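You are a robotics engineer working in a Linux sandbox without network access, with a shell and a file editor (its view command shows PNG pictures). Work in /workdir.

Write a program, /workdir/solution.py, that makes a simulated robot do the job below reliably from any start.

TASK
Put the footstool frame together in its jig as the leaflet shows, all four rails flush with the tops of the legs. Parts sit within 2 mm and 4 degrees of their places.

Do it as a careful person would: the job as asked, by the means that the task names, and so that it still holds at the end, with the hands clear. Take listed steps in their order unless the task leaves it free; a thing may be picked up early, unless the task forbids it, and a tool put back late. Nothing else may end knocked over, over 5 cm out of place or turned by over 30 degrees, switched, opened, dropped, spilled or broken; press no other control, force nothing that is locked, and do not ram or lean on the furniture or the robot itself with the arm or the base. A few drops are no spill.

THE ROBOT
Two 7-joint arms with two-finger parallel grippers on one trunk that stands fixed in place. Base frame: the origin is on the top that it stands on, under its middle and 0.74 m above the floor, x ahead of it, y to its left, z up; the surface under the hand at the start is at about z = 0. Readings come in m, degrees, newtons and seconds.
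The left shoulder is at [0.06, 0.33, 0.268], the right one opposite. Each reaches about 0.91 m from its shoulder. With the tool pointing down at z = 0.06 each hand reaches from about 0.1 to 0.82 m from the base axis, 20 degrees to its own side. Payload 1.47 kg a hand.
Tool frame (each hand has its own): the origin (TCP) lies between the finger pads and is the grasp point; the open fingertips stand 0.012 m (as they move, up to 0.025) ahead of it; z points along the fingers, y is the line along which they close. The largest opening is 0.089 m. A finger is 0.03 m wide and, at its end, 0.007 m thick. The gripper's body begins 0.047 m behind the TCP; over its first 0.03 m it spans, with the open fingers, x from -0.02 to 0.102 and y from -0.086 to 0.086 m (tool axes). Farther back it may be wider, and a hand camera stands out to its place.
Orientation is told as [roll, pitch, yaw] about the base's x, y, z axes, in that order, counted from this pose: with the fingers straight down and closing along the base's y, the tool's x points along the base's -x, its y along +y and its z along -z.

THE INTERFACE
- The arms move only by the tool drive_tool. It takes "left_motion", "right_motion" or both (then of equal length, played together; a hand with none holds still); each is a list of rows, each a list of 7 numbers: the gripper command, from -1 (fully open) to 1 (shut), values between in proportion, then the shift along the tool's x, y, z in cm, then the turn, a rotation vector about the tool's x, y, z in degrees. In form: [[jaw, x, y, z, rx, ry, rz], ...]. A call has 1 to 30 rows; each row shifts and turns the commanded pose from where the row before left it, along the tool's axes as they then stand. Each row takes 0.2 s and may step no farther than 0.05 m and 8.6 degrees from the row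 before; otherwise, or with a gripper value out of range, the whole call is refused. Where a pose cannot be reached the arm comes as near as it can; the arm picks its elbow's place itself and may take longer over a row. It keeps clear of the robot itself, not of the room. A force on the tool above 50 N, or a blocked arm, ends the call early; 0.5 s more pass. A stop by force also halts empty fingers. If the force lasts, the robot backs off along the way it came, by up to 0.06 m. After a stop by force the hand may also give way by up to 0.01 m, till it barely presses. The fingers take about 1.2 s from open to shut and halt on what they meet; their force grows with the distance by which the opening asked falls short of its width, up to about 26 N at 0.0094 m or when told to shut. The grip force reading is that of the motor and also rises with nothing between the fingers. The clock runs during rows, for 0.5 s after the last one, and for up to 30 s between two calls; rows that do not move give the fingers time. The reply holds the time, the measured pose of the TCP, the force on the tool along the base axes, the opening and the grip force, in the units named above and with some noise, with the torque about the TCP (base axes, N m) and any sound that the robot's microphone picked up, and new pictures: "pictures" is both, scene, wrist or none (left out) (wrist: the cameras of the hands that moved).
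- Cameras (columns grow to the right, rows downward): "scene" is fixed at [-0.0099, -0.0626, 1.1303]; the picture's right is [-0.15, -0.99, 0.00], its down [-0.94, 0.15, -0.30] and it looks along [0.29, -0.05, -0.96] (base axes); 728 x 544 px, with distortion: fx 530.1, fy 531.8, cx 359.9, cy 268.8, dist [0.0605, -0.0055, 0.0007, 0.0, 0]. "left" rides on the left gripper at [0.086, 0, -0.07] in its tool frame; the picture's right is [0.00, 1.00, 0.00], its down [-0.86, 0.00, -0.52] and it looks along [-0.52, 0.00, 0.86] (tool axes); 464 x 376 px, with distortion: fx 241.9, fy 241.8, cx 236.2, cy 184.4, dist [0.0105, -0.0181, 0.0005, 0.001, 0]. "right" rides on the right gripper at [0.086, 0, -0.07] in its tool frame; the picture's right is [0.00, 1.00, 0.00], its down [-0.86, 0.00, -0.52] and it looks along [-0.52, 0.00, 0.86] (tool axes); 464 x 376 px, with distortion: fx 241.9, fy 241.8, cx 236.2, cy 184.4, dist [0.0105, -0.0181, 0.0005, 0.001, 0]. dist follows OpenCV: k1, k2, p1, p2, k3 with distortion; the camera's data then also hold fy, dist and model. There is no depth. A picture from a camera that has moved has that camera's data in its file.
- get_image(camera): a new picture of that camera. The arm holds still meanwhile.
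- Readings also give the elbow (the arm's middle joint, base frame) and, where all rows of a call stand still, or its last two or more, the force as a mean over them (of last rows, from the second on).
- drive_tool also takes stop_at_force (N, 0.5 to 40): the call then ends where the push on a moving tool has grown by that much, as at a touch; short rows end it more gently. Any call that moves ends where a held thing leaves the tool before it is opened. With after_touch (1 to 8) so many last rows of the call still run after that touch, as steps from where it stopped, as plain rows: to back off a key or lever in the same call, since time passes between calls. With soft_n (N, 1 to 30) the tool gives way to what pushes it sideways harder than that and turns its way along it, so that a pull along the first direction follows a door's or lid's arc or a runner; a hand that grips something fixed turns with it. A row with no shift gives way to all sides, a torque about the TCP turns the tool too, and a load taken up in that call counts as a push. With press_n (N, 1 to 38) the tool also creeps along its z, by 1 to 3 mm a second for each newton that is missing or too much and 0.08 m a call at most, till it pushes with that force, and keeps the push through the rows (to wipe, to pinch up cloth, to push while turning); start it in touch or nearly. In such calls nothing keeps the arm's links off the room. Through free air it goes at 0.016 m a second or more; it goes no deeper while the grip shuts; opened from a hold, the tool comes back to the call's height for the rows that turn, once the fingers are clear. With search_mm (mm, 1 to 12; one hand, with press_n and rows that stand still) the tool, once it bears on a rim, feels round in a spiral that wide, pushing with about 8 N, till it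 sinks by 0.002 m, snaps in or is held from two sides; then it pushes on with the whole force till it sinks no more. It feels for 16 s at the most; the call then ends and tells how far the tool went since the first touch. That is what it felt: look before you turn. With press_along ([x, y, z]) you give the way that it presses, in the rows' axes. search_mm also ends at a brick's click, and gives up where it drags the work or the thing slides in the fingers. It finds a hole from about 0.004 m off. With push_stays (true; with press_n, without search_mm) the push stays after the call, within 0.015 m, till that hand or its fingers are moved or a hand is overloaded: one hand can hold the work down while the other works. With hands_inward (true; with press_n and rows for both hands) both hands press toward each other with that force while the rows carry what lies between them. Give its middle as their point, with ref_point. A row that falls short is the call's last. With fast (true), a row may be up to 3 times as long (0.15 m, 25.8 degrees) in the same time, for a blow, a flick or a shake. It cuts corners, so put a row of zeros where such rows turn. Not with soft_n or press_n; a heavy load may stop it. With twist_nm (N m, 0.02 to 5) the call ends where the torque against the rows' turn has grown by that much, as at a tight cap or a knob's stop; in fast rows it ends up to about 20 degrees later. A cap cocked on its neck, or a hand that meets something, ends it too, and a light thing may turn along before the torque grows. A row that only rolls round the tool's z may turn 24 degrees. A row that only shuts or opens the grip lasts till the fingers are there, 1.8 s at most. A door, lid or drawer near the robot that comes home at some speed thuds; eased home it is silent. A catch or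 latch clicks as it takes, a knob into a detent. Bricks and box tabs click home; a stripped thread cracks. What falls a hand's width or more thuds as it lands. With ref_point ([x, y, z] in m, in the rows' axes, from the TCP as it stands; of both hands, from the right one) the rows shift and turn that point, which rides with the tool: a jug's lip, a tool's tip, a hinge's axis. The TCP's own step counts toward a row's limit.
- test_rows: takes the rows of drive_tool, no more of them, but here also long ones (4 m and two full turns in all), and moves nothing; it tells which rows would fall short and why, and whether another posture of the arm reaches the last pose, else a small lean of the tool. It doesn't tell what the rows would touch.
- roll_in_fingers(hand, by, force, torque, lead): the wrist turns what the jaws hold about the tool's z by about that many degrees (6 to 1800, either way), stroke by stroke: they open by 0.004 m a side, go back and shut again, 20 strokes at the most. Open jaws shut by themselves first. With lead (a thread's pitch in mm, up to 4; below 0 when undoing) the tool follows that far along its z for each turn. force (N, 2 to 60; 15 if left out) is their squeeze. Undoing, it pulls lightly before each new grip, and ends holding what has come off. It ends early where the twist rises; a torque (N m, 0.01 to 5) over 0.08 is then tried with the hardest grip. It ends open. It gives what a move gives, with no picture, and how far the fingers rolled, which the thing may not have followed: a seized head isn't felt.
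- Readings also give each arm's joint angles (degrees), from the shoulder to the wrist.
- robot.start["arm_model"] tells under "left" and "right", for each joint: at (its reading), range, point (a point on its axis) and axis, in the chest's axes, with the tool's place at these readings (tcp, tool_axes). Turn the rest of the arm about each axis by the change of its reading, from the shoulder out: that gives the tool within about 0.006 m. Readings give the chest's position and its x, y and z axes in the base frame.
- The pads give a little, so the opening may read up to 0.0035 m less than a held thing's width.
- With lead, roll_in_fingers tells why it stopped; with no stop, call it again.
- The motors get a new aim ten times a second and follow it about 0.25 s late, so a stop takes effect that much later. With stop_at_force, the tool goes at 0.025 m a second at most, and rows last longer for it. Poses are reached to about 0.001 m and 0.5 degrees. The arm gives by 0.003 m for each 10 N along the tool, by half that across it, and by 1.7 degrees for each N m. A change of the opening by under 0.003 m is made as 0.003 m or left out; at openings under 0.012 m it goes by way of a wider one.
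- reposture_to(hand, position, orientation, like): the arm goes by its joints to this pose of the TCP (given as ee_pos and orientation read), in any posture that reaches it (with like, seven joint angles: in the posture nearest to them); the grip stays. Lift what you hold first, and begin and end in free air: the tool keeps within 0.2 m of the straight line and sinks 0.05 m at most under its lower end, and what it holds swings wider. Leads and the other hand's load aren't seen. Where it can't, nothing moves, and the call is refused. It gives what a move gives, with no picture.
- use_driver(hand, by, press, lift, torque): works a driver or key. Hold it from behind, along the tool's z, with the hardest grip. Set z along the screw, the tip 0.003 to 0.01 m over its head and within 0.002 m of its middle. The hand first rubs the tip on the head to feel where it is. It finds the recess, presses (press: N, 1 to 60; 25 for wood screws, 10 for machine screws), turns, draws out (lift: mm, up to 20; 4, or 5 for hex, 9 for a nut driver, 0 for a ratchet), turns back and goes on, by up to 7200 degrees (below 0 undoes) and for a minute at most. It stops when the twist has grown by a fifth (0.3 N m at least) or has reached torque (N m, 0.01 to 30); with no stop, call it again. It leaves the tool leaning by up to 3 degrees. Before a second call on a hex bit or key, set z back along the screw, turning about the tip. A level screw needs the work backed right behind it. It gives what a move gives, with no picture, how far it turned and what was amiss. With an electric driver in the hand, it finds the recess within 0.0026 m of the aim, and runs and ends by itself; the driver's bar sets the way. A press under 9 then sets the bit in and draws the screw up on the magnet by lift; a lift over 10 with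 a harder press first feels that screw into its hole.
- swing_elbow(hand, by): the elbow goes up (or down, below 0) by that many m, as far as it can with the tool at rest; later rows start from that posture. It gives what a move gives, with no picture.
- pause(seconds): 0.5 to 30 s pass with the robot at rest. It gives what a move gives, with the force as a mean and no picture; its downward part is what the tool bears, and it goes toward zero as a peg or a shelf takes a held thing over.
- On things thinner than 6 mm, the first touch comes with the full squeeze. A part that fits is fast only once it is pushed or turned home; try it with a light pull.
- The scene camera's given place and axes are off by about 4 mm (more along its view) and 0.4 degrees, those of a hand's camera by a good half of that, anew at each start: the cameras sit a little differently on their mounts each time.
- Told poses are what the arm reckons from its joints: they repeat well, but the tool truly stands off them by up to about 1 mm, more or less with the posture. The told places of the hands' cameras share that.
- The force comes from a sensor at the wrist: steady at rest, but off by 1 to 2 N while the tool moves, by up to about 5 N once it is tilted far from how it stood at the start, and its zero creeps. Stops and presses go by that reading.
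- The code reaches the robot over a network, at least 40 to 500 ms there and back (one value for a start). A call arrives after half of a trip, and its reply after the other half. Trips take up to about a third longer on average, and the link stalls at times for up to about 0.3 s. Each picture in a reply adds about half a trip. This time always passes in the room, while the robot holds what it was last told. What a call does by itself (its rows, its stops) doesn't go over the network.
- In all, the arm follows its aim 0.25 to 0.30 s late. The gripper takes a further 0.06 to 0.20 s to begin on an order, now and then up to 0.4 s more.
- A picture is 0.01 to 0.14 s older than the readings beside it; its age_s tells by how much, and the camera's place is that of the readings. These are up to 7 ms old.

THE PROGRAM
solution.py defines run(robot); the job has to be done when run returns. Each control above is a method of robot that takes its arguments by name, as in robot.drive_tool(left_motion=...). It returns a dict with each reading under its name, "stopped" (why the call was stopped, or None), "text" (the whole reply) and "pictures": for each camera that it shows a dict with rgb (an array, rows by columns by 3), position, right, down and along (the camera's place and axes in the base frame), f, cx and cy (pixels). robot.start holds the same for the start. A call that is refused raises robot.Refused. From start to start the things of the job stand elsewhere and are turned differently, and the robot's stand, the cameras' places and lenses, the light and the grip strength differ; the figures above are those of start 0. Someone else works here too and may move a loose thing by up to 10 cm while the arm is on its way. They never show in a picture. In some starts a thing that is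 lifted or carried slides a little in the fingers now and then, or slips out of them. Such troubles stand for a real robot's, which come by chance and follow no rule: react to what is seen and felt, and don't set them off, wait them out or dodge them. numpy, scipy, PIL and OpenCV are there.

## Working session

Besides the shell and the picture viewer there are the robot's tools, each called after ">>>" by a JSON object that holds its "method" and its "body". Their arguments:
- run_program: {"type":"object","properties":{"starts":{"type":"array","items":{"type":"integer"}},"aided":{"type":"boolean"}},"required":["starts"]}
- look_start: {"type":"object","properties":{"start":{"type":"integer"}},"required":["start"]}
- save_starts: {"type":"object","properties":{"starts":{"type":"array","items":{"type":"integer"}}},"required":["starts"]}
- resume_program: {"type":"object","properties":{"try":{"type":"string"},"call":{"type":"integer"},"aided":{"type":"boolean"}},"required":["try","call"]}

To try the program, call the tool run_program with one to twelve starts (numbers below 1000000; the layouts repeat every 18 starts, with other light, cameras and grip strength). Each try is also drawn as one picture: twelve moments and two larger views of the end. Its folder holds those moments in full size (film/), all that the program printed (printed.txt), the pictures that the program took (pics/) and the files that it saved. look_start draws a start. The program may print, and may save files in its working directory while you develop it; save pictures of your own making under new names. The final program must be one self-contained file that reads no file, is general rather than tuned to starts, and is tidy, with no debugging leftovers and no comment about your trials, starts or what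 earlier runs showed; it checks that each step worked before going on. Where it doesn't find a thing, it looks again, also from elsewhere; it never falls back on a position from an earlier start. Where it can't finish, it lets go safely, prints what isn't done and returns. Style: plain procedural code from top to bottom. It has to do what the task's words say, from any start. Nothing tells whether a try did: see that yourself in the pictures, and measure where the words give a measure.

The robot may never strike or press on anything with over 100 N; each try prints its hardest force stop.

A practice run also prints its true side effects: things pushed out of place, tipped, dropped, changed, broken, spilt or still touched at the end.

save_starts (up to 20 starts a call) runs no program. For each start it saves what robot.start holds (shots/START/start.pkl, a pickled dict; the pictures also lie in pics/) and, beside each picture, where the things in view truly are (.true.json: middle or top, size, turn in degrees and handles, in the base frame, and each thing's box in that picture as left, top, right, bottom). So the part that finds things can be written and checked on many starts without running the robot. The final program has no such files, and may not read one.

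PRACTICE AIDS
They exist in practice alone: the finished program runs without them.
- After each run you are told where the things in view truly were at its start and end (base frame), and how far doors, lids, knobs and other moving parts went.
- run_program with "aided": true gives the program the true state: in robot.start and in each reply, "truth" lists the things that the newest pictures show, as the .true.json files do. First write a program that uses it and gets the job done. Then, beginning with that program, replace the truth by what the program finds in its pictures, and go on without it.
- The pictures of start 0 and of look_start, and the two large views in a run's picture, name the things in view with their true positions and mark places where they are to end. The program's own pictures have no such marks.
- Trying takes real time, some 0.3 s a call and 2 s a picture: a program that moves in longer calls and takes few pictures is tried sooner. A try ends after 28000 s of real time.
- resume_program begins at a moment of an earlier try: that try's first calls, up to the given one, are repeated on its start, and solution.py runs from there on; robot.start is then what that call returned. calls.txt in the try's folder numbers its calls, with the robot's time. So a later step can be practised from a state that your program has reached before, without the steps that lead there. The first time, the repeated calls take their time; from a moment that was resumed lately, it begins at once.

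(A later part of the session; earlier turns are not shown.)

```bash
cd /workdir && sed -n 1,300p src/5_task.py
```

```text
# ---------------------------------------------------------------- looking

OPEN = 0.0888
SURVEY = [(-40, 0.30, 0.42, 0, 15), (0, 0.36, 0.42, 0, 15), (35, 0.36, 0.42, 0, 15), (72, 0.30, 0.42, 0, 15),
          (50, 0.34, 0.40, 110, 5), (-20, 0.36, 0.40, -80, 5)]
SECOND_SURVEY = [(-70, 0.30, 0.36, 0, 10), (-30, 0.42, 0.36, 0, 20), (15, 0.46, 0.38, 0, 20), (50, 0.46, 0.36, 0, 10),
                 (60, 0.32, 0.34, 60, 0), (10, 0.26, 0.34, -60, 0)]


def look(job, hand, tag=''):
    job["reading"] = job["robot"].pause(seconds=0.5)
    reply = job["robot"].get_image(camera=hand)
    view = make_view(job, hand, reply["pictures"][hand], opening_of(job, hand))
    view["reading"] = tool_of(job, hand)
    keep(tag, view, job, reply)  # dev
    return view


def commanded(view, tool):
    """The pose to ask for so that the tool comes to a pose found in this view."""
    return view["reading"] @ inv(view["tool"]) @ tool


def park(job, hand):
    """Take an empty hand out of the way, and bring its arm back to the usual posture."""
    goal = pose_by_base(job, hand, *PARK)
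    if not close(job["aim"][hand], goal, 0.01, 3) and not travel(job, hand, goal):
        return False
    if np.abs(np.degrees(joints_of(job, hand)) - job["parked"][hand + "_joint angles"]).max() > 12:
        note('reposture', hand, np.degrees(joints_of(job, hand)))  # dev
        reposture(job, hand, goal)
    return True


def tour(job, stations):
    """Views from both hands at the given stations."""
    views = []
    for hand in HANDS:
        park(job, other_hand(hand))
        set_jaw(job, hand, OPEN)
        for station in stations:
            if follow_route(job, hand, pose_by_base(job, hand, *station)):
                views.append(look(job, hand, 'tour'))
        park(job, hand)
    return views


def remeasure(job, views, part, fewest=40):
    """Fit a seated part anew, given enough edge points in sight; returns the share of them found."""
    kind, pose, others = part["kind"], part["pose"], bodies_of(job, part)
    if kind == "long":
        pose = best_shift(views, [(kind, pose)], others, np.outer(steps(0.003, 0.00025), pose[:3, 0])) @ pose
    spreads = (0.0007, 0.0007, 0.0003 * len(views) ** 0.5, 0.15, 0.15, 1 if kind == "leg" else 0.4)
    pose, share, count = refine(views, kind, pose, spreads, others, (2, 1.5))
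    note('remeasure', kind, show(inv(job["jig"]) @ pose), round(share, 2), count)  # dev
    if share > 0.45 and count > fewest:
        part["pose"] = pose
    return share * (count > fewest)


def astray(job, part):
    """How far a rail in the frame is out lengthwise, as a shift."""
    seat = fitted_seat(job, part["kind"], min(seats(job, part["kind"]), key=lambda seat: apart(seat, part["pose"])[0]))
    return seat[:3, 0] * (inv(seat) @ part["pose"])[0, 3]


def is_flush(job, part):
    """Whether a leg stands on the floor of its pocket, or a rail no higher than the legs."""
    level = np.mean([leg["pose"][2, 3] for leg in parts_in(job, "seated", "leg")]) + LEG_HEIGHT / 2
    proud = outline(part)[:, 2].max() - (job["jig"][2, 3] + FRAME_TOP if part["kind"] == "leg" else level)
    note('proud', part["kind"], round(proud * 1000, 1))  # dev
    return proud < 0.002


def is_home(job, part):
    """Whether a part sits in a seat and flush, with nothing missing beneath it. Until a short rail holds it, a long
    rail has to be true enough lengthwise to take one."""
    kind = part["kind"]
    if any(open_seats(job, other) for other in kinds_before(kind)):
        return False
    note('home?', kind, round(min(apart(seat, part["pose"])[0] for seat in seats(job, kind)) * 1000, 1), np.round(astray(job, part) * 1000, 2))  # dev
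    if kind == "long" and not parts_in(job, "seated", "short") and np.linalg.norm(astray(job, part)) > 0.0009:
        return False
    return is_flush(job, part) and any(apart(seat, part["pose"])[0] < 0.003 for seat in seats(job, kind))


def take_stock(job, views):
    """Work out from the views what sits in the jig and where the other parts are."""
    job["parts"] = parts_in(job, "seated")
    job["parts"] = [part for part in job["parts"] if remeasure(job, views, part) > 0.6]
    for kind in COUNT:
        for seat in open_seats(job, kind):
            part = {"kind": kind, "pose": seat, "state": "seated"}
            if remeasure(job, views, part) > 0.65:
                job["parts"].append(part)
    find_parts(job, views)
    for part in parts_in(job, "loose"):
        if any(apart(seat, part["pose"])[0] < 0.003 for seat in open_seats(job, part["kind"])) and part["pose"][2, 2] > 0.99:
            part["state"] = "seated"
    for kind in COUNT:
        for part in parts_in(job, "seated", kind):
            part["state"] = "seated" if is_home(job, part) else "loose"


def survey(job):
    """Find everything afresh, looking from more places if something is missing."""
    views = []
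    for stations in (SURVEY, SECOND_SURVEY):
        views += tour(job, stations)
        if job["jig"] is None:
            find_jig(job, views)
        if job["jig"] is None:
            continue
        if job["leaflet"] is None:
            job["leaflet"] = find_leaflet(views)
        take_stock(job, views)
        if len(job["parts"]) == sum(COUNT.values()):
            return


def recheck(job, view, part):
    """Fit a loose part anew in a close view; it counts as lost if it is no longer there."""
    pose, share, count = refine([view], part["kind"], part["pose"], (0.003, 0.003, 0.0005, 0.15, 0.15, 2),
                                bodies_of(job, part), (5, 3, 2, 1.5))
    note('recheck', part["kind"], show(inv(part["pose"]) @ pose), round(share, 2), count)  # dev
    if count > 30 and share > 0.45:
        part["pose"] = pose
        return True
    if count > 60 and share < 0.25:
        part["state"] = "lost"
    return False


# ---------------------------------------------------------------- taking and letting go

def holds(job, hand):
    return abs(opening_of(job, hand) + 0.001 - job["load"][hand]["width"]) < 0.004


def measure_grip(view, part, spreads, reaches, start):
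    """A held part's pose in the tool frame, and the share of its edges found there."""
    pose, share, count = refine([view], part["kind"], view["tool"] @ start, spreads, reaches=reaches, frame=view["tool"])
    return inv(view["tool"]) @ pose, share * (count > 15)


def best_grip(view, part, grips):
    """Of some poses of a held part in the tool frame, the one that matches the view best."""
    blurred = dict(view, edges=cv2.GaussianBlur(view["edges"], (0, 0), 1.5))
    return grips[match_scores([blurred], part["kind"], view["tool"] @ grips).argmax()]


def follow_grip(view, part):
    """Keep track of a held part that may have slid or turned in the fingers; returns whether it was seen."""
    kind, before, fits = part["kind"], part["grip"], []
    slides = np.array([shift(x, 0, z) for x in steps(0.024, 0.0015)
                       for z in np.arange(-0.004, 0.046 if kind == "leg" else 0.03, 0.0015)])
    for start in [before] + [best_grip(view, part, slides @ turn(Y, pitch) @ before) for pitch in {*steps(10, 2), *steps(24, 4)}]:
        grip, share = measure_grip(view, part, (0.003, 0.0003, 0.003, 0.1, 2, 0.15), (5, 3, 2, 1.5), start)
        pose, change = view["tool"] @ grip, np.dot(apart(inv(grip), inv(before)), (2, 0.004))
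        merit = share + 0.025 * evidence(view, kind, pose) - 2 * foreign(view, kind, pose)
        fits.append((merit - change + 0.1 * (start is before), share, grip))
    _, share, grip = max(fits, key=lambda fit: fit[0])
    note('grip', show(grip @ inv(before)), round(share, 2), 'local', show(fits[0][2] @ inv(before)), round(fits[0][1], 2))  # dev
    if close(inv(grip), inv(before), 0.0012, 0.8):
        grip, share = measure_grip(view, part, (0.0005, 0.0003, 0.0002, 0.1, 0.15, 0.15), (2, 1.5), before)
    if share > 0.45:
        part["grip"], part["pose"] = grip, view["tool"] @ grip
    return share > 0.45


def back_away(job, hand):
    drive(job, hand, [job["aim"][hand] @ shift(z=-0.01)], step=0.005)
    drive(job, hand, [job["aim"][hand] @ shift(z=0.01 - BACK_OFF)], step=0.02)


def let_go(job, hand, opening):
    """Open the fingers and draw them off the part."""
    part, job["load"][hand] = job["load"][hand], None
    set_jaw(job, hand, part["width"] + 0.006)
    if opening > part["width"] + 0.009:
        set_jaw(job, hand, opening)
    back_away(job, hand)


def close_on(job, hand, part, grasp, loose):
    """Grip a part that lies between the fingers and see how it sits; returns whether it is held. A part that lay
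    loose on something uneven, or hung in the air, may have turned to suit the fingers."""
    set_jaw(job, hand, 0)
    part["grip"], part["width"] = inv(grasp), gripped_width(part["kind"], grasp)
    job["load"][hand] = part
    view = look(job, hand, 'gripped')
    start = inv(view["tool"]) @ part["pose"]
    start[1, 3] = part["grip"][1, 3]
    start = best_grip(view, part, np.array([shift(y=aside) @ start for aside in steps(0.002, 0.00025)]))
    spreads = (0.002, 0.001, 0.001, 0.3, 0.7, 0.5) if loose else (0.002, 0.001, 0.0005, 0.2, 0.2, 0.5)
    part["grip"], share = measure_grip(view, part, spreads, (5, 3, 2, 1.5), start)
    note('gripped', opening_of(job, hand), job["reading"][hand + "_grip_force"], show(part["grip"]), round(share, 2), force_of(job, hand))  # dev
    return holds(job, hand)


def take(job, move):
    """Pick up a part; returns whether it is in the hand."""
    hand, part, grasp = move["hand"], move["part"], move["grasp"]
    set_jaw(job, hand, move["opening"])
    if not travel(job, hand, part["pose"] @ grasp @ shift(z=-BACK_OFF)) or not in_reach(job, hand, [part["pose"] @ grasp]):
        return False
    view = look(job, hand, 'above')
    near = [other for other in parts_in(job, "loose") if other is not part and apart(other["pose"], part["pose"])[0] < 0.2]
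    for other in near:
        recheck(job, view, other)
    if not recheck(job, view, part) or any(other["state"] == "lost" for other in near):
        part["state"] = "lost"
        return False
    goal, underside = commanded(view, part["pose"] @ grasp), outline(part)[:, 2]
    drive(job, hand, [goal @ shift(z=-BACK_OFF)])
    if drive(job, hand, [goal], step=0.005, stop_at_force=6) and recheck(job, look(job, hand, 'around'), part):
        if close_on(job, hand, part, grasp, np.abs(part["pose"][2, :3]).max() < 0.9997 or underside.min() > 0.003):
            part["state"] = "held"
            return lift(job, hand, 0.015 + min(0.03, underside.min()))
        job["load"][hand] = None
        set_jaw(job, hand, move["opening"])
    part["state"] = "lost"
    back_away(job, hand)
    return False


def lift(job, hand, by):
    """Raise the held part. One that is a little tilted has its low end raised first, so that it does not bind."""
    part = job["load"][hand]
    pose = job["aim"][hand] @ part["grip"]
    if 1.5 < apart(pose, squared(pose))[1] < 15:
        sunk = moved(pose - squared(pose), SHAPES[part["kind"]]["points"])[:, 2].max()
        drive(job, hand, [raised(squared(pose), sunk) @ inv(part["grip"])], step=0.002, degrees=1, stop_at_force=8)
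    return drive(job, hand, [raised(job["aim"][hand], by)], step=0.005) and holds(job, hand)


def bring(job, hand, pose, height):
    """Carry the held part to a height over a pose, and set that right if it slid on the way. Returns the view from
    there, or None if the part is gone or can no longer be brought to the pose."""
    part = job["load"][hand]
    for _ in range(4):
        grasp = inv(part["grip"])
        if np.isinf(effort(with_hands_parked(job), hand, [pose @ grasp], part["width"] + 0.012, [part], height)[0]) \
                or not travel(job, hand, raised(pose, height) @ grasp) or not holds(job, hand):
            return None
        view = look(job, hand, 'brought')
        if not follow_grip(view, part):
            return None
        if close(grasp, inv(part["grip"]), 0.005, 3):
            return view
    return None


def lower(job, hand, level, step, force):
    """Go straight down to a height of the TCP, or until the push has grown by a force; returns what is left to go."""
    aim = job["aim"][hand]
    if aim[2, 3] > level:
        drive(job, hand, [raised(aim, level - aim[2, 3])], step=step, stop_at_force=force)
    note('lower', round((aim[2, 3] - level) * 1000, 1), '->', round((tool_of(job, hand)[2, 3] - level) * 1000, 1), force_of(job, hand), job["reading"][hand + "_wrist_torque"])  # dev
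    return tool_of(job, hand)[2, 3] - level


def lower_to_rest(job, hand, level, force):
    """Go down until the load rests on something; returns how far above the expected height that is."""
    if lower(job, hand, level + 0.003, 0.002, force) > 0.002:
        return lower(job, hand, level - 0.003, 0.0007, 3) - 0.003
    return lower(job, hand, level - 0.004, 0.0007, 4) - 0.004


def stand_down(job, hand, spot, opening):
    """Put the held part on a spot of the table; returns whether it rests there."""
    part = job["load"][hand]
    view = bring(job, hand, spot, CLEARANCE)
    if view is None:
        return False
    goal = commanded(view, spot @ inv(part["grip"]))
    if not drive(job, hand, [raised(goal, 0.015)], step=0.005, degrees=2, stop_at_force=6) or not holds(job, hand):
        return False
    lower_to_rest(job, hand, goal[2, 3], 5)
    part["pose"], part["state"] = spot, "loose"
    let_go(job, hand, opening)
    return recheck(job, look(job, hand, 'stood'), part)


def pass_over(job, giver, pose, grasp):
    """Pass the held part, brought to a pose in the air, to the other hand; returns whether that one has it now."""
    part, taker = job["load"][giver], other_hand(giver)
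    if bring(job, giver, pose, 0.0) is None:
        return False
    offered = dict(part, state="loose")
    job["parts"].append(offered)
    set_jaw(job, taker, gripped_width(part["kind"], grasp) + 0.025)
    ready = travel(job, taker, part["pose"] @ grasp @ shift(z=-BACK_OFF))
    job["parts"].pop()
    if not ready:
        return False
    for back in (0.04, 0.0, 0.0):
        view = look(job, taker, 'meet')
```

```bash
cd /workdir && sed -n 301,560p src/5_task.py
```

```text
        pose, share, count = refine([view], part["kind"], part["pose"], (0.002, 0.002, 0.002, 1, 1, 1), reaches=(6, 4, 2, 1.5))
        note('meet', show(inv(part["pose"]) @ pose), share, count)  # dev
        part["pose"] = pose
        if share < 0.4 or not holds(job, giver) \
                or not drive(job, taker, [commanded(view, pose @ grasp @ shift(z=-back))], step=0.005, stop_at_force=5):
            back_away(job, taker)
            return False
    if not close_on(job, taker, part, grasp, True):
        let_go(job, taker, OPEN)
        part.update(offered, state="held")
        return False
    job["load"][giver] = offered
    let_go(job, giver, offered["width"] + 0.02)
    return park(job, giver) and holds(job, taker)


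def empty_hand(job, hand):
    """Put what a hand still holds on a free spot of the table, or else gently down where it is."""
    part = job["load"][hand]
    if holds(job, hand):
        drive(job, hand, [raised(job["aim"][hand], 0.04)], step=0.005, stop_at_force=10)
        park(job, other_hand(hand))
        follow_grip(look(job, hand, 'empty'), part)
        for spot in itertools.islice(any_spots(with_hands_parked(job), hand, part, inv(part["grip"])), 8):
            if not holds(job, hand):
                break
            stand_down(job, hand, spot, part["width"] + 0.02)
            if job["load"][hand] is None:
                return
    if holds(job, hand):
        lower(job, hand, 0.0, 0.005, 4)
        let_go(job, hand, part["width"] + 0.01)
    else:
        note('DROPPED', hand, part["kind"], show(tool_of(job, hand)))  # dev
        job["load"][hand] = None
        drive(job, hand, [raised(job["aim"][hand], 0.06)], step=0.02)
    part["state"] = "lost"


# ---------------------------------------------------------------- seating

RIM = {"leg": JIG_TOP - POCKET_FLOOR, "long": RAIL_HEIGHT, "short": RAIL_HEIGHT}
NOTCH_RIM, NOTCH_LEAD = RAIL_HEIGHT / 2, 0.006


def fitted_seat(job, kind, seat, notches=0.25):
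    """A seat moved to suit the parts that are in the jig; a short rail goes by the legs' slots and, with the given
    weight, by the long rails' notches."""
    if kind == "leg":
        return seat
    slots = [moved(part["pose"], [[0, 0, LEG_HEIGHT / 2 - RAIL_HEIGHT / 2]])[0] for part in parts_in(job, "seated", "leg")]
    crossings = [notch for part in parts_in(job, "seated", "long")
                 for notch in moved(part["pose"], np.outer([-1, 1], NOTCH_AT["long"] * X))]
    joints = []
    for end in moved(seat, np.outer([-1, 1], NOTCH_AT[kind] * X)):
        slot, notch = (min(points, key=lambda point: np.linalg.norm(point - end), default=end) for points in (slots, crossings))
        joints.append(slot + (kind == "short") * notches * np.clip(notch - slot, -0.001, 0.001))
    way = joints[1] - joints[0]
    return shift(*np.mean(joints, axis=0)[:2], seat[2, 3]) @ turn(Z, np.degrees(np.arctan2(way[1], way[0])))


def sight_frame(job, view, part):
    """Place a view against the jig and measure in it the seated parts close below; returns whether that worked."""
    if not locate(job, view, part):
        return False
    for other in parts_in(job, "seated"):
        if other is not part and np.linalg.norm((other["pose"] - view["camera"])[:2, 3]) < 0.13:
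            remeasure(job, [view], other)
    return True


def line_up(job, hand, seat, near, far, aside=0j):
    """Bring the held part over its seat, with its joint on the camera's side and its other joint at these heights;
    returns whether it is there. The seat is only measured while the part is clear of it, as the legs lean at a touch,
    and a part that is in the slots is never moved far aside."""
    part = job["load"][hand]
    kind, tilt = part["kind"], np.degrees((far - near) / (2 * NOTCH_AT["short"])) * np.sign(part["grip"][0, 0])
    for _ in range(4):
        view = look(job, hand, 'seat')
        if not holds(job, hand) or not follow_grip(view, part):
            return False
        if near > RIM[kind]:
            if not sight_frame(job, view, part):
                return False
            part["correction"] = commanded(view, np.eye(4))
        target = fitted_seat(job, kind, seat, 0.25 if near > RIM[kind] else 0.75)
        goal = part["correction"] @ target @ shift(aside.real, aside.imag, (near + far) / 2) @ turn(Y, tilt) @ inv(part["grip"])
        note('line up', show(inv(part["correction"] @ target) @ view["reading"] @ part["grip"]), 'target', show(inv(job["jig"]) @ target))  # dev
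        if near <= RIM[kind] and np.linalg.norm((goal - view["reading"])[:2, 3]) > 0.004:
            return False
        if near <= RIM[kind] or close(goal, view["reading"], 0.008, 3):
            drive(job, hand, [raised(goal, 0.003), goal], step=0.0015, degrees=0.5, stop_at_force=5)
            note('   there', show(inv(goal @ part["grip"]) @ tool_of(job, hand) @ part["grip"]))  # dev
            return holds(job, hand)
        drive(job, hand, [raised(goal, 0.004)], step=0.004, degrees=2, stop_at_force=5)
    return False


def bearing(job, hand):
    """The upward force on the tool, and the torque that would turn a part between the pads."""
    return np.array([force_of(job, hand)[2], job["reading"][hand + "_wrist_torque"] @ tool_of(job, hand)[:3, 1]])


def pass_rim(job, hand, seat, near, far, free):
    """Ease the held part down past the heights of a rim, looking again and aiming a little differently each time
    that it is held up; returns whether it got past."""
    depth = 0.009 if near == RIM[job["load"][hand]["kind"]] else 0.0062
    for attempt in range(18):
        aside = 0.00035 * np.sqrt(attempt) * np.exp(2.4j * attempt)
        if not line_up(job, hand, seat, near + 0.0028, far + 0.0028, aside):
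            return False
        hover = tool_of(job, hand)[2, 3]
        left = lower(job, hand, hover - depth, 0.0008, 5 + 0.2 * attempt)
        note('TAP', job["load"][hand]["kind"], near, attempt, round(left * 1000, 1), np.round(bearing(job, hand) - free, 2))  # dev
        if not job["reading"]["stopped"] and (np.abs(bearing(job, hand) - free) < (2.2, 0.2)).all():
            return holds(job, hand)
        drive(job, hand, [raised(job["aim"][hand], hover - job["aim"][hand][2, 3])], step=0.003)
    return False


def seen_seated(job, hand, part):
    """Look at a part that was just put in; returns whether it could be measured there."""
    view = look(job, hand, 'seated')
    return sight_frame(job, view, part) and remeasure(job, [view], part, 15) > 0.55


def true_up(job, hand, part):
    """Slide a long rail along its slots until, with the fingers loosened, it lies with its notches true in the legs."""
    for _ in range(6):
        set_jaw(job, hand, part["width"] + 0.006)
        if not seen_seated(job, hand, part) or np.linalg.norm(astray(job, part)) < 0.00035:
            return
        note('true up', np.round(astray(job, part) * 1000, 2))  # dev
        set_jaw(job, hand, 0)
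        nudge(job, hand, shift(*-0.8 * astray(job, part)))


def press_home(job, hand, part, seat):
    """Press a rail down beside both of its joints with the shut fingers."""
    grasp, reach = inv(part["grip"]), NOTCH_AT[part["kind"]] - 0.042
    over = squared(part["correction"] @ seat @ grasp)
    set_jaw(job, hand, 0.003)
    for along in (-reach, reach):
        over[:3, 3] = (part["correction"] @ seat @ shift(along, 0, RAIL_HEIGHT / 2 + fingertip(0.003)))[:3, 3]
        if drive(job, hand, [raised(over, 0.04)], step=0.01, stop_at_force=5):
            lower(job, hand, over[2, 3] - 0.005, 0.002, 12)
            drive(job, hand, [raised(over, 0.04)], step=0.01)
    drive(job, hand, [part["correction"] @ seat @ grasp @ shift(z=-BACK_OFF)], step=0.02)
    set_jaw(job, hand, OPEN)


def seat_load(job, hand):
    """Put the held part into a seat and let go; returns whether it is in. A short rail's notches are led into the
    long rails' one after the other. A rail that is past the rims is not pulled out again, which could lift the frame;
    if it sticks, it is pressed home."""
    part = job["load"][hand]
    kind = part["kind"]
    seat, cost = best_seat(with_hands_parked(job), hand, part, inv(part["grip"]))
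    if np.isinf(cost) or bring(job, hand, seat, RIM[kind] + CLEARANCE) is None:
        return False
    free, rims = bearing(job, hand), [(RIM[kind], RIM[kind])]
    if kind == "short":
        rims += [(NOTCH_RIM, NOTCH_RIM + NOTCH_LEAD), (NOTCH_RIM - NOTCH_LEAD, NOTCH_RIM)]
    if not all(pass_rim(job, hand, seat, near, far, free) for near, far in rims):
        return False
    line_up(job, hand, seat, 0.005, 0.005)
    stuck = lower_to_rest(job, hand, (part["correction"] @ seat @ inv(part["grip"]))[2, 3], 7) > 0.006
    if stuck and kind == "leg":
        return False
    part["pose"], part["state"] = fitted_seat(job, kind, seat, 0.75), "seated"
    if kind == "long" and not stuck:
        true_up(job, hand, part)
    let_go(job, hand, part["width"] + 0.02)
    set_jaw(job, hand, OPEN)
    seen = seen_seated(job, hand, part)
    if kind != "leg" and not (seen and is_flush(job, part)):
        note('PRESS')  # dev
        press_home(job, hand, part, seat)
        seen = seen_seated(job, hand, part)
    return seen and is_home(job, part)


# ---------------------------------------------------------------- the job

def carry_out(job, move):
    hand = move["hand"]
    note('MOVE', hand, move["part"]["kind"], show(move["part"]["pose"]), show(move["grasp"]), round(move["cost"], 1), move["opening"], list(move)[5:])  # dev
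    if not park(job, other_hand(hand)) or not take(job, move):
        return False
    if "spot" in move:
        return stand_down(job, hand, move["spot"], move["opening"])
    if "meeting" in move:
        if not pass_over(job, hand, *move["meeting"]):
            return False
        hand = other_hand(hand)
    return seat_load(job, hand)


def assemble(job):
    """Seat the parts in the leaflet's order. After a setback, after taking a part off the jig, and at the end,
    everything is looked at afresh."""
    surveyed = True
    for _ in range(60):
        if _time.time() - _T0 > _CAP: return note('CAP')  # dev
        kind = next((kind for kind in COUNT if open_seats(job, kind)), None)
        move = next(possible_moves(job, kind), None) if kind else None
        if move is None and surveyed:
            return
        if move is not None:
            part, surveyed = move["part"], False
            before = dict(part)
            if not carry_out(job, move):
                note('FAILED')  # dev
                job["failed"][move["hand"]].append(before["pose"] @ move["grasp"])
                if part["pose"] is before["pose"] and part["state"] != "lost" and not job["reading"]["stopped"]:
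                    continue
            elif not on_jig(job, before):
                continue
            for hand in HANDS:
                if job["load"][hand] is not None:
                    empty_hand(job, hand)
        survey(job)
        surveyed = True


def run(robot):
    job = {"robot": robot, "reading": robot.start, "arms": {hand: arm_model(robot.start, hand) for hand in HANDS},
           "jig": None, "leaflet": None, "parts": [], "load": dict.fromkeys(HANDS), "jaw": dict.fromkeys(HANDS, -1.0),
           "camera_error": dict.fromkeys(HANDS, np.eye(4)), "failed": {hand: [] for hand in HANDS}}
    job["aim"] = {hand: tool_of(job, hand) for hand in HANDS}
    job["parked"] = {hand + "_joint angles": np.degrees(postures(job["arms"][hand], [pose_by_base(job, hand, *PARK)])[0][0])
                     for hand in HANDS}
    _JOB['job'] = job  # dev
    try:  # dev
        work(job)
    finally:  # dev
        dump()  # dev


def work(job):
    for hand in HANDS:
        drive(job, hand, [raised(job["aim"][hand], PARK[2] - job["aim"][hand][2, 3])])
    for hand in HANDS:
        reposture(job, hand, pose_by_base(job, hand, *PARK))
    survey(job)
    if job["jig"] is None:
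        print("Not done: the jig was not found.")
        return
    assemble(job)
    for hand in HANDS:
        park(job, hand)
    missing = [f"{len(open_seats(job, kind))} {NAMES[kind]}" for kind in COUNT if open_seats(job, kind)]
    print("Not done, still to be seated: " + ", ".join(missing) if missing else "The frame is together in its jig.")
```

```bash
cd /workdir && ls runs | tail -30; cat n.sh; cat taps.py | head -20; python taps.py 022 2>&1 | tail -40
```

```text
019_start213
019_start214
019_start219
019_start5
019_start6
020_start200
020_start201
020_start214
020_start219
020_start221
020_start222
020_start223
020_start224
020_start225
020_start226
020_start227
020_start233
021_start222
022_start228
022_start229
022_start230
022_start231
022_start232
022_start234
022_start235
022_start236
022_start237
022_start238
022_start239
022_start251
#!/bin/bash
# n.sh run a b [exclude]
awk -F'[][]' -v a=$2 -v b=$3 '$2>=a && $2<=b' runs/$1/notes.txt | grep -v -E "${4:-remeasure leg|hub|elbow|not arrived|locate|lower }" | sed -e 's/ local.*//' | cut -c1-${W:-135}
import sys,glob,re,os,numpy as np,collections
S=collections.defaultdict(list)
for r in sorted(sum((glob.glob('runs/%s_start*'%k) for k in sys.argv[1:]),[])):
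    f=r+'/notes.txt' if os.path.exists(r+'/notes.txt') else r+'/printed.txt'
    T=[(m[0],m[1],round(float(m[2])*1000),int(m[3])) for m in re.findall(r'\[(\d+)\] TAP (\w+) ([\d.]+) (\d+)',open(f).read())]
    for k,t in enumerate(T):
        if k+1==len(T) or T[k+1][3]==0: S[t[1],t[2]].append((t[3],r[5:].replace('_start','/'),t[0]))
for k,v in S.items(): print(k,len(v),sorted(x[0] for x in v if x[0]),[x for x in v if x[0]>3])
('leg', 14) 48 [1, 1, 1, 1, 1, 2, 2, 2, 3, 3, 9] [(9, '022/231', '331')]
('long', 36) 24 [] []
('short', 36) 24 [] []
('short', 18) 24 [1, 1, 1, 3, 11] [(11, '022/229', '589')]
('short', 12) 24 [1, 1, 1, 3, 4, 6] [(6, '022/232', '1242'), (4, '022/238', '630')]
```

```bash
cd /workdir && for d in runs/*022*; do echo $d; ls $d | head; done | head -40
```

```text
runs/022_start228
calls.txt
film
film.png
log.pkl
notes.txt
pics
printed.txt
solution.py
runs/022_start229
calls.txt
film
film.png
log.pkl
notes.txt
pics
printed.txt
solution.py
runs/022_start230
calls.txt
film
film.png
log.pkl
notes.txt
pics
printed.txt
solution.py
runs/022_start231
calls.txt
film
film.png
log.pkl
notes.txt
pics
printed.txt
solution.py
runs/022_start232
calls.txt
film
film.png
```

```bash
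cd /workdir && for s in 238 232 239 228 234 236; do echo == $s; grep -E "MOVE|FAILED|DROPPED|PRESS" runs/022_start$s/notes.txt | cut -c1-150; done
```

```text
== 238
[97] MOVE right leg (147.9 -63.2 75.3 | 0.00 0.02 43.15) (0.0 0.0 50.0 | 180.00 0.00 90.00) 4.0 0.06 []
[187] MOVE left leg (188.2 88.1 75.0 | 0.03 -0.03 12.04) (0.0 0.0 50.0 | 180.00 0.00 -90.00) 3.8 0.06 []
[257] MOVE left leg (420.7 180.4 76.0 | 0.01 -0.03 0.41) (0.0 0.0 50.0 | 180.00 0.00 -0.00) 4.1 0.06 []
[314] MOVE left leg (245.1 302.9 75.8 | -0.00 -0.00 45.88) (0.0 0.0 53.1 | -180.00 15.00 -90.00) 7.6 0.06 []
[370] MOVE left long (380.5 -234.8 18.3 | -0.01 -0.01 0.99) (-55.0 0.0 12.9 | 180.00 0.00 180.00) 7.2 0.032 []
[450] MOVE right long (218.4 -500.1 17.3 | 0.00 -0.03 1.75) (40.0 -0.0 15.9 | 180.00 15.00 -0.00) 10.6 0.032 []
[536] MOVE right short (326.9 -295.5 18.2 | 0.05 0.01 -169.53) (-28.0 0.0 12.9 | 180.00 0.00 180.00) 6.0 0.032 []
[647] MOVE right short (327.3 -400.5 18.0 | 0.04 0.00 -175.35) (-28.0 0.0 12.9 | 180.00 0.00 180.00) 9.2 0.032 []
[670] FAILED
[670] DROPPED right short (343.3 -264.4 81.8 | 179.90 0.20 0.20)
[759] MOVE right short (312.3 -259.7 6.3 | -90.00 -0.01 1.03) (58.0 -21.3 -0.0 | -90.00 0.00 0.00) 4.9 0.055999999999999994 ['meeting']
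[795] FAILED
[795] DROPPED right short (415.7 -312.6 58.8 | -177.10 0.60 2.90)
[883] MOVE right short (330.7 -284.6 6.5 | 90.00 0.01 -179.65) (-58.0 21.3 -0.0 | -90.00 0.00 180.00) 4.6 0.055999999999999994 ['meeting']
[963] FAILED
[963] DROPPED left short (386.2 -314.2 205.1 | -145.60 0.10 -114.30)
[1055] MOVE right short (449.0 -356.9 5.9 | -90.00 0.01 -152.02) (-58.0 -21.3 0.0 | 90.00 0.00 180.00) 4.6 0.055999999999999994 ['meeting']
[1092] FAILED
[1092] DROPPED right short (419.6 -396.1 63.0 | 158.90 0.40 -69.30)
[1183] MOVE right short (396.3 -341.9 6.0 | -90.00 -0.01 126.23) (-58.0 -21.3 0.0 | 90.00 0.00 180.00) 4.7 0.055999999999999994 ['meeting']
[1222] FAILED
[1222] DROPPED right short (340.5 -366.1 165.4 | 135.40 0.20 -179.70)
[1315] MOVE right short (398.5 -265.2 6.3 | -90.01 -0.01 176.33) (-58.0 -21.3 0.0 | 90.00 0.00 180.00) 4.6 0.055999999999999994 ['meeting']
[1353] FAILED
[1353] DROPPED right short (467.6 -324.3 59.3 | 174.90 0.20 -24.40)
[1443] MOVE right short (405.7 -283.8 6.3 | 90.01 0.00 -15.01) (58.0 21.3 0.0 | 90.00 0.00 0.00) 4.5 0.055999999999999994 ['meeting']
[1483] FAILED
[1483] DROPPED right short (447.5 -337.2 60.0 | 174.40 0.40 -36.60)
[1570] MOVE left short (405.8 -284.3 6.0 | 90.01 0.00 -14.98) (-58.0 21.3 0.0 | 90.00 0.00 0.00) 5.3 0.055999999999999994 ['meeting']
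[1613] FAILED
[1613] DROPPED left short (342.1 -334.3 135.0 | 135.10 -0.10 0.10)
[1715] MOVE right short (379.5 -366.4 5.8 | 90.00 0.00 -16.67) (87.0 21.3 0.0 | 90.00 0.00 0.00) 5.1 0.055999999999999994 ['meeting']
[1762] FAILED
[1883] MOVE right short (433.0 -398.1 6.0 | 90.00 0.00 0.01) (87.0 21.3 0.0 | 90.00 0.00 0.00) 5.1 0.055999999999999994 ['meeting']
[1927] FAILED
[2049] MOVE right short (432.8 -399.1 5.9 | -90.00 0.00 -179.91) (58.0 -21.3 0.0 | 90.00 0.00 180.00) 8.7 0.055999999999999994 ['meeting']
== 232
[110] MOVE left leg (333.9 275.4 74.8 | -0.01 -0.01 83.10) (0.0 0.0 50.0 | 180.00 0.00 -90.00) 4.0 0.06 []
[170] FAILED
[170] DROPPED left leg (262.7 -32.9 179.3 | -179.80 0.60 -90.30)
[274] MOVE right leg (286.7 29.8 100.9 | 0.11 -0.13 -97.66) (0.0 0.0 50.0 | 180.00 0.00 180.00) 2.8 0.06 []
[472] MOVE left leg (419.2 281.1 75.3 | -0.01 -0.02 41.28) (0.0 0.0 50.0 | 180.00 0.00 -90.00) 3.7 0.06 []
[564] MOVE left leg (251.2 364.7 75.0 | 0.02 -0.00 -1.94) (0.0 0.0 53.1 | 180.00 15.00 -0.00) 6.6 0.06 []
[598] FAILED
[738] MOVE left leg (205.3 297.5 75.1 | -0.01 -0.04 149.96) (0.0 0.0 53.1 | 180.00 15.00 180.00) 5.4 0.06 []
[838] MOVE left leg (283.0 504.0 74.7 | 0.04 -0.01 44.13) (0.0 0.0 50.0 | 180.00 0.00 -0.00) 7.6 0.06 []
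[915] MOVE right long (358.2 -203.3 17.9 | 0.00 -0.00 -176.99) (-40.0 0.0 12.9 | 180.00 0.00 180.00) 6.6 0.032 []
[1009] MOVE right long (350.4 -139.7 17.6 | 0.02 0.03 -0.79) (40.0 -0.0 12.9 | 180.00 0.00 -0.00) 9.3 0.023 []
[1100] MOVE left short (308.9 -262.9 18.0 | -0.08 0.00 -10.33) (28.0 -0.0 12.9 | 180.00 0.00 -0.00) 5.8 0.032 []
[1261] MOVE right short (431.7 -425.7 18.3 | -0.00 -0.01 160.81) (-28.0 0.0 12.9 | 180.00 0.00 180.00) 9.7 0.032 []
[1301] FAILED
[1301] DROPPED right short (362.1 -166.1 138.7 | 179.90 -0.40 0.00)
[1410] MOVE right short (337.0 -183.7 18.0 | -0.01 0.01 0.45) (28.0 -0.0 12.9 | 180.00 0.00 -0.00) 8.6 0.032 []
== 239
[229] MOVE right long (383.0 -333.8 18.0 | 0.04 0.02 175.97) (0.0 0.0 12.9 | 180.00 0.00 180.00) 4.2 0.023 ['spot']
[304] MOVE right long (200.4 -217.4 17.4 | 0.01 0.04 88.84) (-117.0 0.0 16.2 | 180.00 -45.00 180.00) 11.5 0.032 ['spot']
[318] FAILED
[318] MOVE right long (200.4 -217.4 17.4 | 0.01 0.04 88.84) (-117.0 0.0 16.2 | 180.00 -45.00 180.00) 15.5 0.032 ['spot']
[325] FAILED
[325] MOVE right long (200.4 -217.4 17.4 | 0.01 0.04 88.84) (-78.0 0.0 37.7 | 180.00 -45.00 180.00) 16.3 0.032 ['spot']
[379] MOVE right leg (413.0 73.8 75.1 | -0.03 0.01 28.06) (0.0 0.0 50.0 | 180.00 0.00 -0.00) 4.0 0.06 []
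[449] MOVE left leg (138.4 -29.9 75.0 | -0.02 0.04 -6.86) (0.0 0.0 50.0 | 180.00 0.00 -0.00) 4.4 0.06 []
[534] MOVE right leg (317.9 140.9 74.7 | 0.08 -0.02 81.60) (0.0 0.0 50.0 | 180.00 0.00 -0.00) 4.7 0.06 []
[631] MOVE left leg (391.8 213.3 74.5 | -0.04 0.09 5.53) (0.0 0.0 50.0 | 180.00 0.00 -0.00) 6.7 0.06 []
[701] MOVE right long (329.8 -600.7 18.0 | -0.00 0.00 135.13) (-40.0 0.0 12.9 | 180.00 0.00 180.00) 6.1 0.032 []
[790] MOVE right long (530.6 -550.6 18.1 | 0.00 -0.02 89.96) (-40.0 0.0 12.9 | 180.00 0.00 180.00) 9.6 0.032 []
[869] MOVE right short (370.4 -480.4 17.8 | -0.07 0.03 -65.15) (28.0 -0.0 12.9 | 180.00 0.00 -0.00) 5.7 0.032 []
[952] MOVE right short (152.5 -552.5 18.0 | -0.03 0.01 -83.15) (28.0 -0.0 15.9 | 180.00 15.00 -0.00) 10.1 0.032 []
== 228
[107] MOVE left leg (440.7 558.7 75.6 | -0.01 -0.03 53.08) (0.0 0.0 50.0 | 180.00 0.00 -90.00) 4.4 0.06 []
[166] FAILED
[166] DROPPED left leg (423.6 390.8 180.2 | 180.00 0.20 -12.30)
[266] MOVE left leg (443.0 449.8 75.1 | 0.01 -0.04 64.38) (0.0 0.0 50.0 | 180.00 0.00 -90.00) 3.6 0.06 []
[359] MOVE left leg (207.4 454.1 75.0 | 0.01 -0.02 50.00) (0.0 0.0 53.1 | 180.00 15.00 -0.00) 4.9 0.06 []
[432] MOVE left leg (330.8 579.2 74.8 | -0.02 0.00 67.92) (0.0 0.0 50.0 | 180.00 0.00 -90.00) 4.8 0.06 []
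[498] MOVE left leg (229.1 569.7 75.0 | -0.02 -0.06 111.09) (0.0 0.0 50.0 | 180.00 0.00 -90.00) 8.3 0.06 []
[588] MOVE left long (252.2 36.7 18.3 | -0.01 0.04 -0.67) (40.0 -0.0 12.9 | 180.00 0.00 -0.00) 6.2 0.032 []
[687] MOVE left long (273.8 -38.5 18.2 | -0.06 0.03 -7.69) (40.0 -0.0 12.9 | 180.00 0.00 -0.00) 8.9 0.032 []
[716] FAILED
[716] DROPPED left long (290.9 -38.4 83.8 | 180.00 -0.10 -25.20)
[823] MOVE right long (273.2 -33.4 18.0 | -0.01 0.02 -13.68) (40.0 -0.0 12.9 | 180.00 0.00 -0.00) 9.0 0.032 []
[930] MOVE left short (296.9 -104.8 18.1 | -0.05 0.03 2.89) (28.0 -0.0 12.9 | 180.00 0.00 -0.00) 5.7 0.032 []
[1034] MOVE left short (117.9 -161.4 19.2 | -0.01 0.03 13.15) (28.0 -0.0 15.9 | 180.00 15.00 -0.00) 10.7 0.032 []
[1066] FAILED
[1066] DROPPED left short (320.4 48.1 130.8 | 179.70 15.00 0.30)
[1180] MOVE left short (283.3 33.6 18.1 | -0.00 -0.01 -178.65) (-28.0 0.0 12.9 | 180.00 0.00 180.00) 8.4 0.032 []
== 234
[92] MOVE right leg (321.8 192.6 75.8 | 0.04 0.02 24.98) (0.0 0.0 50.0 | 180.00 0.00 -0.00) 3.6 0.06 []
[189] MOVE left leg (155.1 175.9 76.6 | 0.06 -0.02 24.16) (0.0 0.0 53.1 | -180.00 15.00 -90.00) 4.2 0.06 []
[256] MOVE left leg (362.4 371.0 76.8 | -0.01 -0.02 -144.89) (0.0 0.0 50.0 | 180.00 0.00 180.00) 5.0 0.06 []
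[327] MOVE left leg (238.1 367.9 77.2 | -0.00 0.01 50.39) (0.0 0.0 53.1 | 180.00 15.00 -0.00) 8.1 0.06 []
[405] MOVE right long (287.9 -263.3 18.0 | 0.01 0.02 -2.22) (40.0 -0.0 12.9 | 180.00 0.00 -0.00) 6.3 0.023 []
[476] MOVE right long (361.3 -545.4 17.4 | -0.00 -0.01 -0.63) (40.0 -0.0 12.9 | 180.00 0.00 -0.00) 9.7 0.032 []
[500] FAILED
[500] DROPPED right long (384.0 -435.9 67.3 | 179.80 0.40 36.80)
[590] MOVE right long (350.6 -483.2 5.5 | -90.00 -0.00 22.15) (39.0 -21.3 -0.0 | -90.00 0.00 0.00) 4.4 0.055999999999999994 ['meeting']
[706] MOVE right short (393.3 -315.0 18.4 | 0.00 -0.00 -8.48) (28.0 -0.0 12.9 | 180.00 0.00 -0.00) 5.7 0.032 []
[740] FAILED
[740] DROPPED right short (403.0 -272.8 97.7 | -179.90 0.10 -5.00)
[827] MOVE right short (249.9 -406.4 18.0 | -0.00 -0.01 12.69) (28.0 -0.0 15.9 | 180.00 15.00 -0.00) 8.4 0.032 []
[908] MOVE right short (382.7 -272.9 6.1 | -89.99 0.02 -5.35) (58.0 -21.3 -0.0 | -90.00 0.00 0.00) 4.6 0.055999999999999994 ['meeting']
== 236
[89] MOVE right leg (255.4 67.9 75.3 | 0.02 0.01 43.52) (0.0 0.0 50.0 | 180.00 0.00 -0.00) 3.7 0.06 []
[175] MOVE left leg (148.9 -77.7 75.3 | 0.05 -0.00 134.78) (0.0 0.0 50.0 | 180.00 0.00 180.00) 4.0 0.06 []
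[246] MOVE left leg (454.3 192.8 75.3 | -0.02 -0.03 -2.57) (0.0 0.0 50.0 | 180.00 0.00 -0.00) 4.6 0.06 []
[300] MOVE left leg (90.0 79.2 75.4 | 0.07 -0.05 49.17) (0.0 0.0 50.0 | 180.00 0.00 -0.00) 8.1 0.06 []
[330] FAILED
[330] DROPPED left leg (235.7 26.6 180.3 | 180.00 0.20 -86.60)
[415] MOVE left leg (229.1 40.1 75.3 | -0.01 0.05 20.48) (0.0 0.0 50.0 | 180.00 0.00 -90.00) 5.7 0.06 []
[522] MOVE right long (337.9 -408.8 18.6 | -0.00 -0.01 175.61) (-40.0 0.0 12.9 | 180.00 0.00 180.00) 6.7 0.032 []
[604] MOVE right long (333.0 -341.6 18.0 | -0.04 -0.06 179.67) (-40.0 0.0 12.9 | 180.00 0.00 180.00) 8.8 0.023 []
[670] MOVE right short (363.4 -473.2 18.6 | 0.10 -0.07 -173.47) (-28.0 0.0 12.9 | 180.00 0.00 180.00) 5.2 0.032 []
[696] FAILED
[696] DROPPED right short (351.2 -338.3 181.2 | -179.90 -0.40 6.90)
[783] MOVE right short (337.6 -348.4 19.0 | -0.00 -0.00 8.55) (-28.0 0.0 12.9 | 180.00 0.00 180.00) 7.4 0.032 []
[874] MOVE right short (352.1 -643.5 19.4 | -0.01 0.00 -42.80) (28.0 -0.0 12.9 | 180.00 0.00 -0.00) 9.5 0.032 []
```

```bash
cd /workdir && W=150 ./n.sh 022_start231 270 340 | head -70; echo; W=150 ./n.sh 022_start229 510 600 | head -80
```

```text
[271] TAP leg 0.013999999999999999 1 3.7 [ 0.7  -0.03]
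[273] grip (0.2 0.0 -0.2 | -0.00 -0.06 0.01) 0.83
[273] line up (-0.4 0.0 18.0 | 0.01 -0.07 -0.02) target (75.0 105.0 87.0 | 0.00 0.00 90.00)
[275]    there (-0.4 -0.2 -0.2 | -0.19 0.34 -0.02)
[278] TAP leg 0.013999999999999999 2 6.3 [ 1.7  -0.01]
[279] grip (0.2 0.0 -0.2 | -0.01 -0.07 0.01) 0.82
[279] line up (-0.1 -0.9 16.0 | -0.24 0.39 0.01) target (75.0 105.0 87.0 | 0.00 0.00 90.00)
[282]    there (0.3 -0.1 0.1 | 0.06 -0.01 0.01)
[285] TAP leg 0.013999999999999999 3 4.4 [ 1.3  -0.05]
[287] grip (0.2 -0.0 -0.1 | -0.00 -0.06 0.01) 0.84
[287] line up (0.6 0.4 16.7 | 0.00 -0.01 0.00) target (75.0 105.0 87.0 | 0.00 0.00 90.00)
[290]    there (0.3 -0.2 0.6 | 0.00 -0.01 0.00)
[293] TAP leg 0.013999999999999999 4 3.5 [-0.3 -0. ]
[295] grip (0.2 0.0 -0.2 | 0.01 -0.05 0.01) 0.82
[295] line up (-0.5 0.1 17.4 | 0.02 -0.04 -0.01) target (75.0 105.0 87.0 | 0.00 0.00 90.00)
[297]    there (0.2 0.4 0.3 | 0.02 -0.04 -0.01)
[300] TAP leg 0.013999999999999999 5 4.6 [ 1.8  -0.05]
[302] grip (0.2 0.0 -0.2 | 0.01 -0.16 0.02) 0.82
[302] line up (0.2 -0.2 16.8 | 0.06 -0.03 -0.01) target (75.0 105.0 87.0 | 0.00 0.00 90.00)
[305]    there (-0.2 -0.2 -0.1 | 0.06 -0.03 -0.01)
[308] TAP leg 0.013999999999999999 6 2.8 [0.1  0.01]
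[310] grip (0.2 0.0 -0.1 | 0.00 0.02 0.01) 0.83
[310] line up (-0.2 0.7 16.9 | 0.02 0.21 0.06) target (75.0 105.0 87.0 | 0.00 0.00 90.00)
[313]    there (-0.0 0.3 0.3 | 0.02 0.21 0.06)
[315] TAP leg 0.013999999999999999 7 5.6 [ 1.6  -0.03]
[317] grip (-0.0 -0.0 0.0 | 0.00 0.03 0.02) 0.83
[317] line up (-0.8 -1.0 16.9 | -0.01 0.19 0.08) target (75.0 105.0 87.0 | 0.00 0.00 90.00)
[320]    there (-0.7 -0.0 0.0 | -0.01 0.19 0.08)
[323] TAP leg 0.013999999999999999 8 4.6 [ 0.3  -0.04]
[325] grip (0.0 0.0 -0.1 | 0.00 -0.10 0.01) 0.85
[325] line up (0.8 -0.4 16.3 | 0.04 0.19 0.05) target (75.0 105.0 87.0 | 0.00 0.00 90.00)
[328]    there (-0.2 0.1 -0.3 | 0.04 0.19 0.05)
[331] TAP leg 0.013999999999999999 9 -1.1 [-0.3 -0. ]
[332] grip (0.1 -0.0 -0.1 | 0.01 -0.88 0.01) 0.79
[332] line up (-0.5 0.9 7.0 | 0.91 -0.03 0.14) target (75.0 105.0 87.0 | 0.00 0.00 90.00)
[335]    there (0.4 1.2 0.3 | 0.72 0.17 0.14)

[511]    there (0.1 0.2 -0.7 | -0.02 -0.10 -0.13)
[513] TAP short 0.018 0 2.4 [3.6  0.15]
[516] grip (0.1 -0.0 0.3 | 0.00 0.04 0.01) 0.83
[516] line up (0.0 0.4 22.7 | -0.03 2.19 -0.15) target (0.3 104.9 144.0 | 0.01 -0.00 0.26)
[518]    there (-0.2 0.1 -0.2 | -0.02 -0.10 -0.15)
[520] TAP short 0.018 1 2.0 [4.3  0.14]
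[522] grip (0.0 0.0 0.1 | -0.01 0.02 0.02) 0.83
[522] line up (-0.6 -0.1 22.5 | 0.07 2.50 0.24) target (0.3 104.9 144.0 | 0.01 -0.00 0.26)
[525]    there (0.2 0.7 -0.3 | 0.06 0.21 0.24)
[527] TAP short 0.018 2 2.8 [4.8  0.18]
[529] grip (-0.0 -0.0 0.8 | 0.00 0.30 -0.01) 0.92
[529] line up (-0.1 -0.1 22.3 | 0.07 2.50 0.34) target (0.3 104.9 144.0 | 0.01 -0.00 0.26)
[531]    there (-0.5 -0.4 -0.1 | 0.08 0.10 -0.26)
[534] TAP short 0.018 3 2.6 [1.2  0.04]
[536] grip (-0.0 -0.0 0.0 | 0.00 0.06 -0.00) 0.92
[536] line up (0.2 0.7 22.9 | 0.07 2.09 -0.26) target (0.3 104.9 144.0 | 0.01 -0.00 0.26)
[538]    there (-0.7 0.3 -0.0 | 0.08 -0.20 -0.26)
[540] TAP short 0.018 4 2.2 [5.   0.18]
[542] grip (0.0 0.0 0.1 | 0.00 0.01 -0.01) 0.82
[542] line up (-1.2 -0.1 23.1 | 0.17 2.49 0.24) target (0.3 104.9 144.0 | 0.01 -0.00 0.26)
[545]    there (-0.1 0.3 -0.0 | -0.23 0.40 0.04)
[547] TAP short 0.018 5 2.4 [4.9  0.17]
[549] grip (-0.1 0.0 0.4 | 0.00 0.33 0.00) 0.86
[549] line up (0.5 -0.2 22.0 | -0.23 2.49 0.14) target (0.3 104.9 144.0 | 0.01 -0.00 0.26)
[551]    there (-0.3 -0.3 -1.2 | -0.23 0.30 0.04)
[554] TAP short 0.018 6 2.8 [4.8  0.18]
[556] grip (-0.0 -0.0 0.4 | 0.00 0.11 0.00) 0.78
[556] line up (-0.6 0.7 20.9 | -0.12 2.49 -0.07) target (0.3 104.9 144.0 | 0.01 -0.00 0.26)
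[558]    there (-0.7 0.2 -0.8 | -0.02 0.20 -0.07)
[560] TAP short 0.018 7 2.0 [4.4  0.16]
[563] grip (-0.1 -0.0 0.2 | 0.00 0.27 0.00) 0.76
[563] line up (-0.7 -0.3 21.4 | -0.02 2.39 -0.06) target (0.3 104.9 144.0 | 0.01 -0.00 0.26)
[565]    there (0.0 -0.5 -1.0 | -0.02 -0.00 -0.06)
[567] TAP short 0.018 8 2.5 [5.5  0.18]
[570] grip (0.4 0.0 -0.7 | 0.00 -1.04 0.00) 0.77
[570] line up (0.8 -0.0 22.2 | -0.02 3.33 -0.06) target (0.3 104.9 144.0 | 0.01 -0.00 0.26)
[572]    there (-0.1 -0.3 -1.2 | -0.21 0.04 -0.16)
[574] TAP short 0.018 9 1.9 [4.5  0.14]
[576] grip (0.0 -0.0 -0.4 | 0.00 -0.03 -0.00) 0.84
[576] line up (-1.8 0.2 20.8 | -0.22 2.33 -0.16) target (0.3 104.9 144.0 | 0.01 -0.00 0.26)
[579]    there (-0.1 -0.1 -1.5 | -0.22 0.04 -0.06)
[581] TAP short 0.018 10 2.4 [3.9  0.06]
[584] grip (0.0 -0.0 -0.1 | 0.00 -0.17 0.01) 0.82
[584] line up (-0.0 -1.2 21.3 | 0.08 2.55 -0.06) target (0.3 104.9 144.0 | 0.01 -0.00 0.26)
[586]    there (-0.3 -0.1 -0.5 | -0.01 0.35 -0.06)
[589] TAP short 0.018 11 0.2 [ 0.4  -0.06]
[590] grip (0.1 -0.0 -0.3 | 0.00 -0.39 -0.00) 0.83
[590] line up (0.0 0.6 17.3 | -0.02 2.54 -0.06) target (0.3 104.9 144.0 | 0.01 -0.00 0.26)
[593]    there (-0.4 0.0 0.9 | 0.07 0.25 0.34)
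[595] TAP short 0.011999999999999999 0 2.2 [ 3.3  -0.39]
[597] grip (0.2 -0.0 -0.6 | -0.00 -0.58 0.01) 0.84
[597] line up (-1.0 -0.5 18.0 | -0.02 2.12 0.23) target (0.3 104.9 144.0 | 0.01 -0.00 0.26)
[599]    there (-0.3 0.1 -0.7 | -0.03 -0.17 0.23)
```

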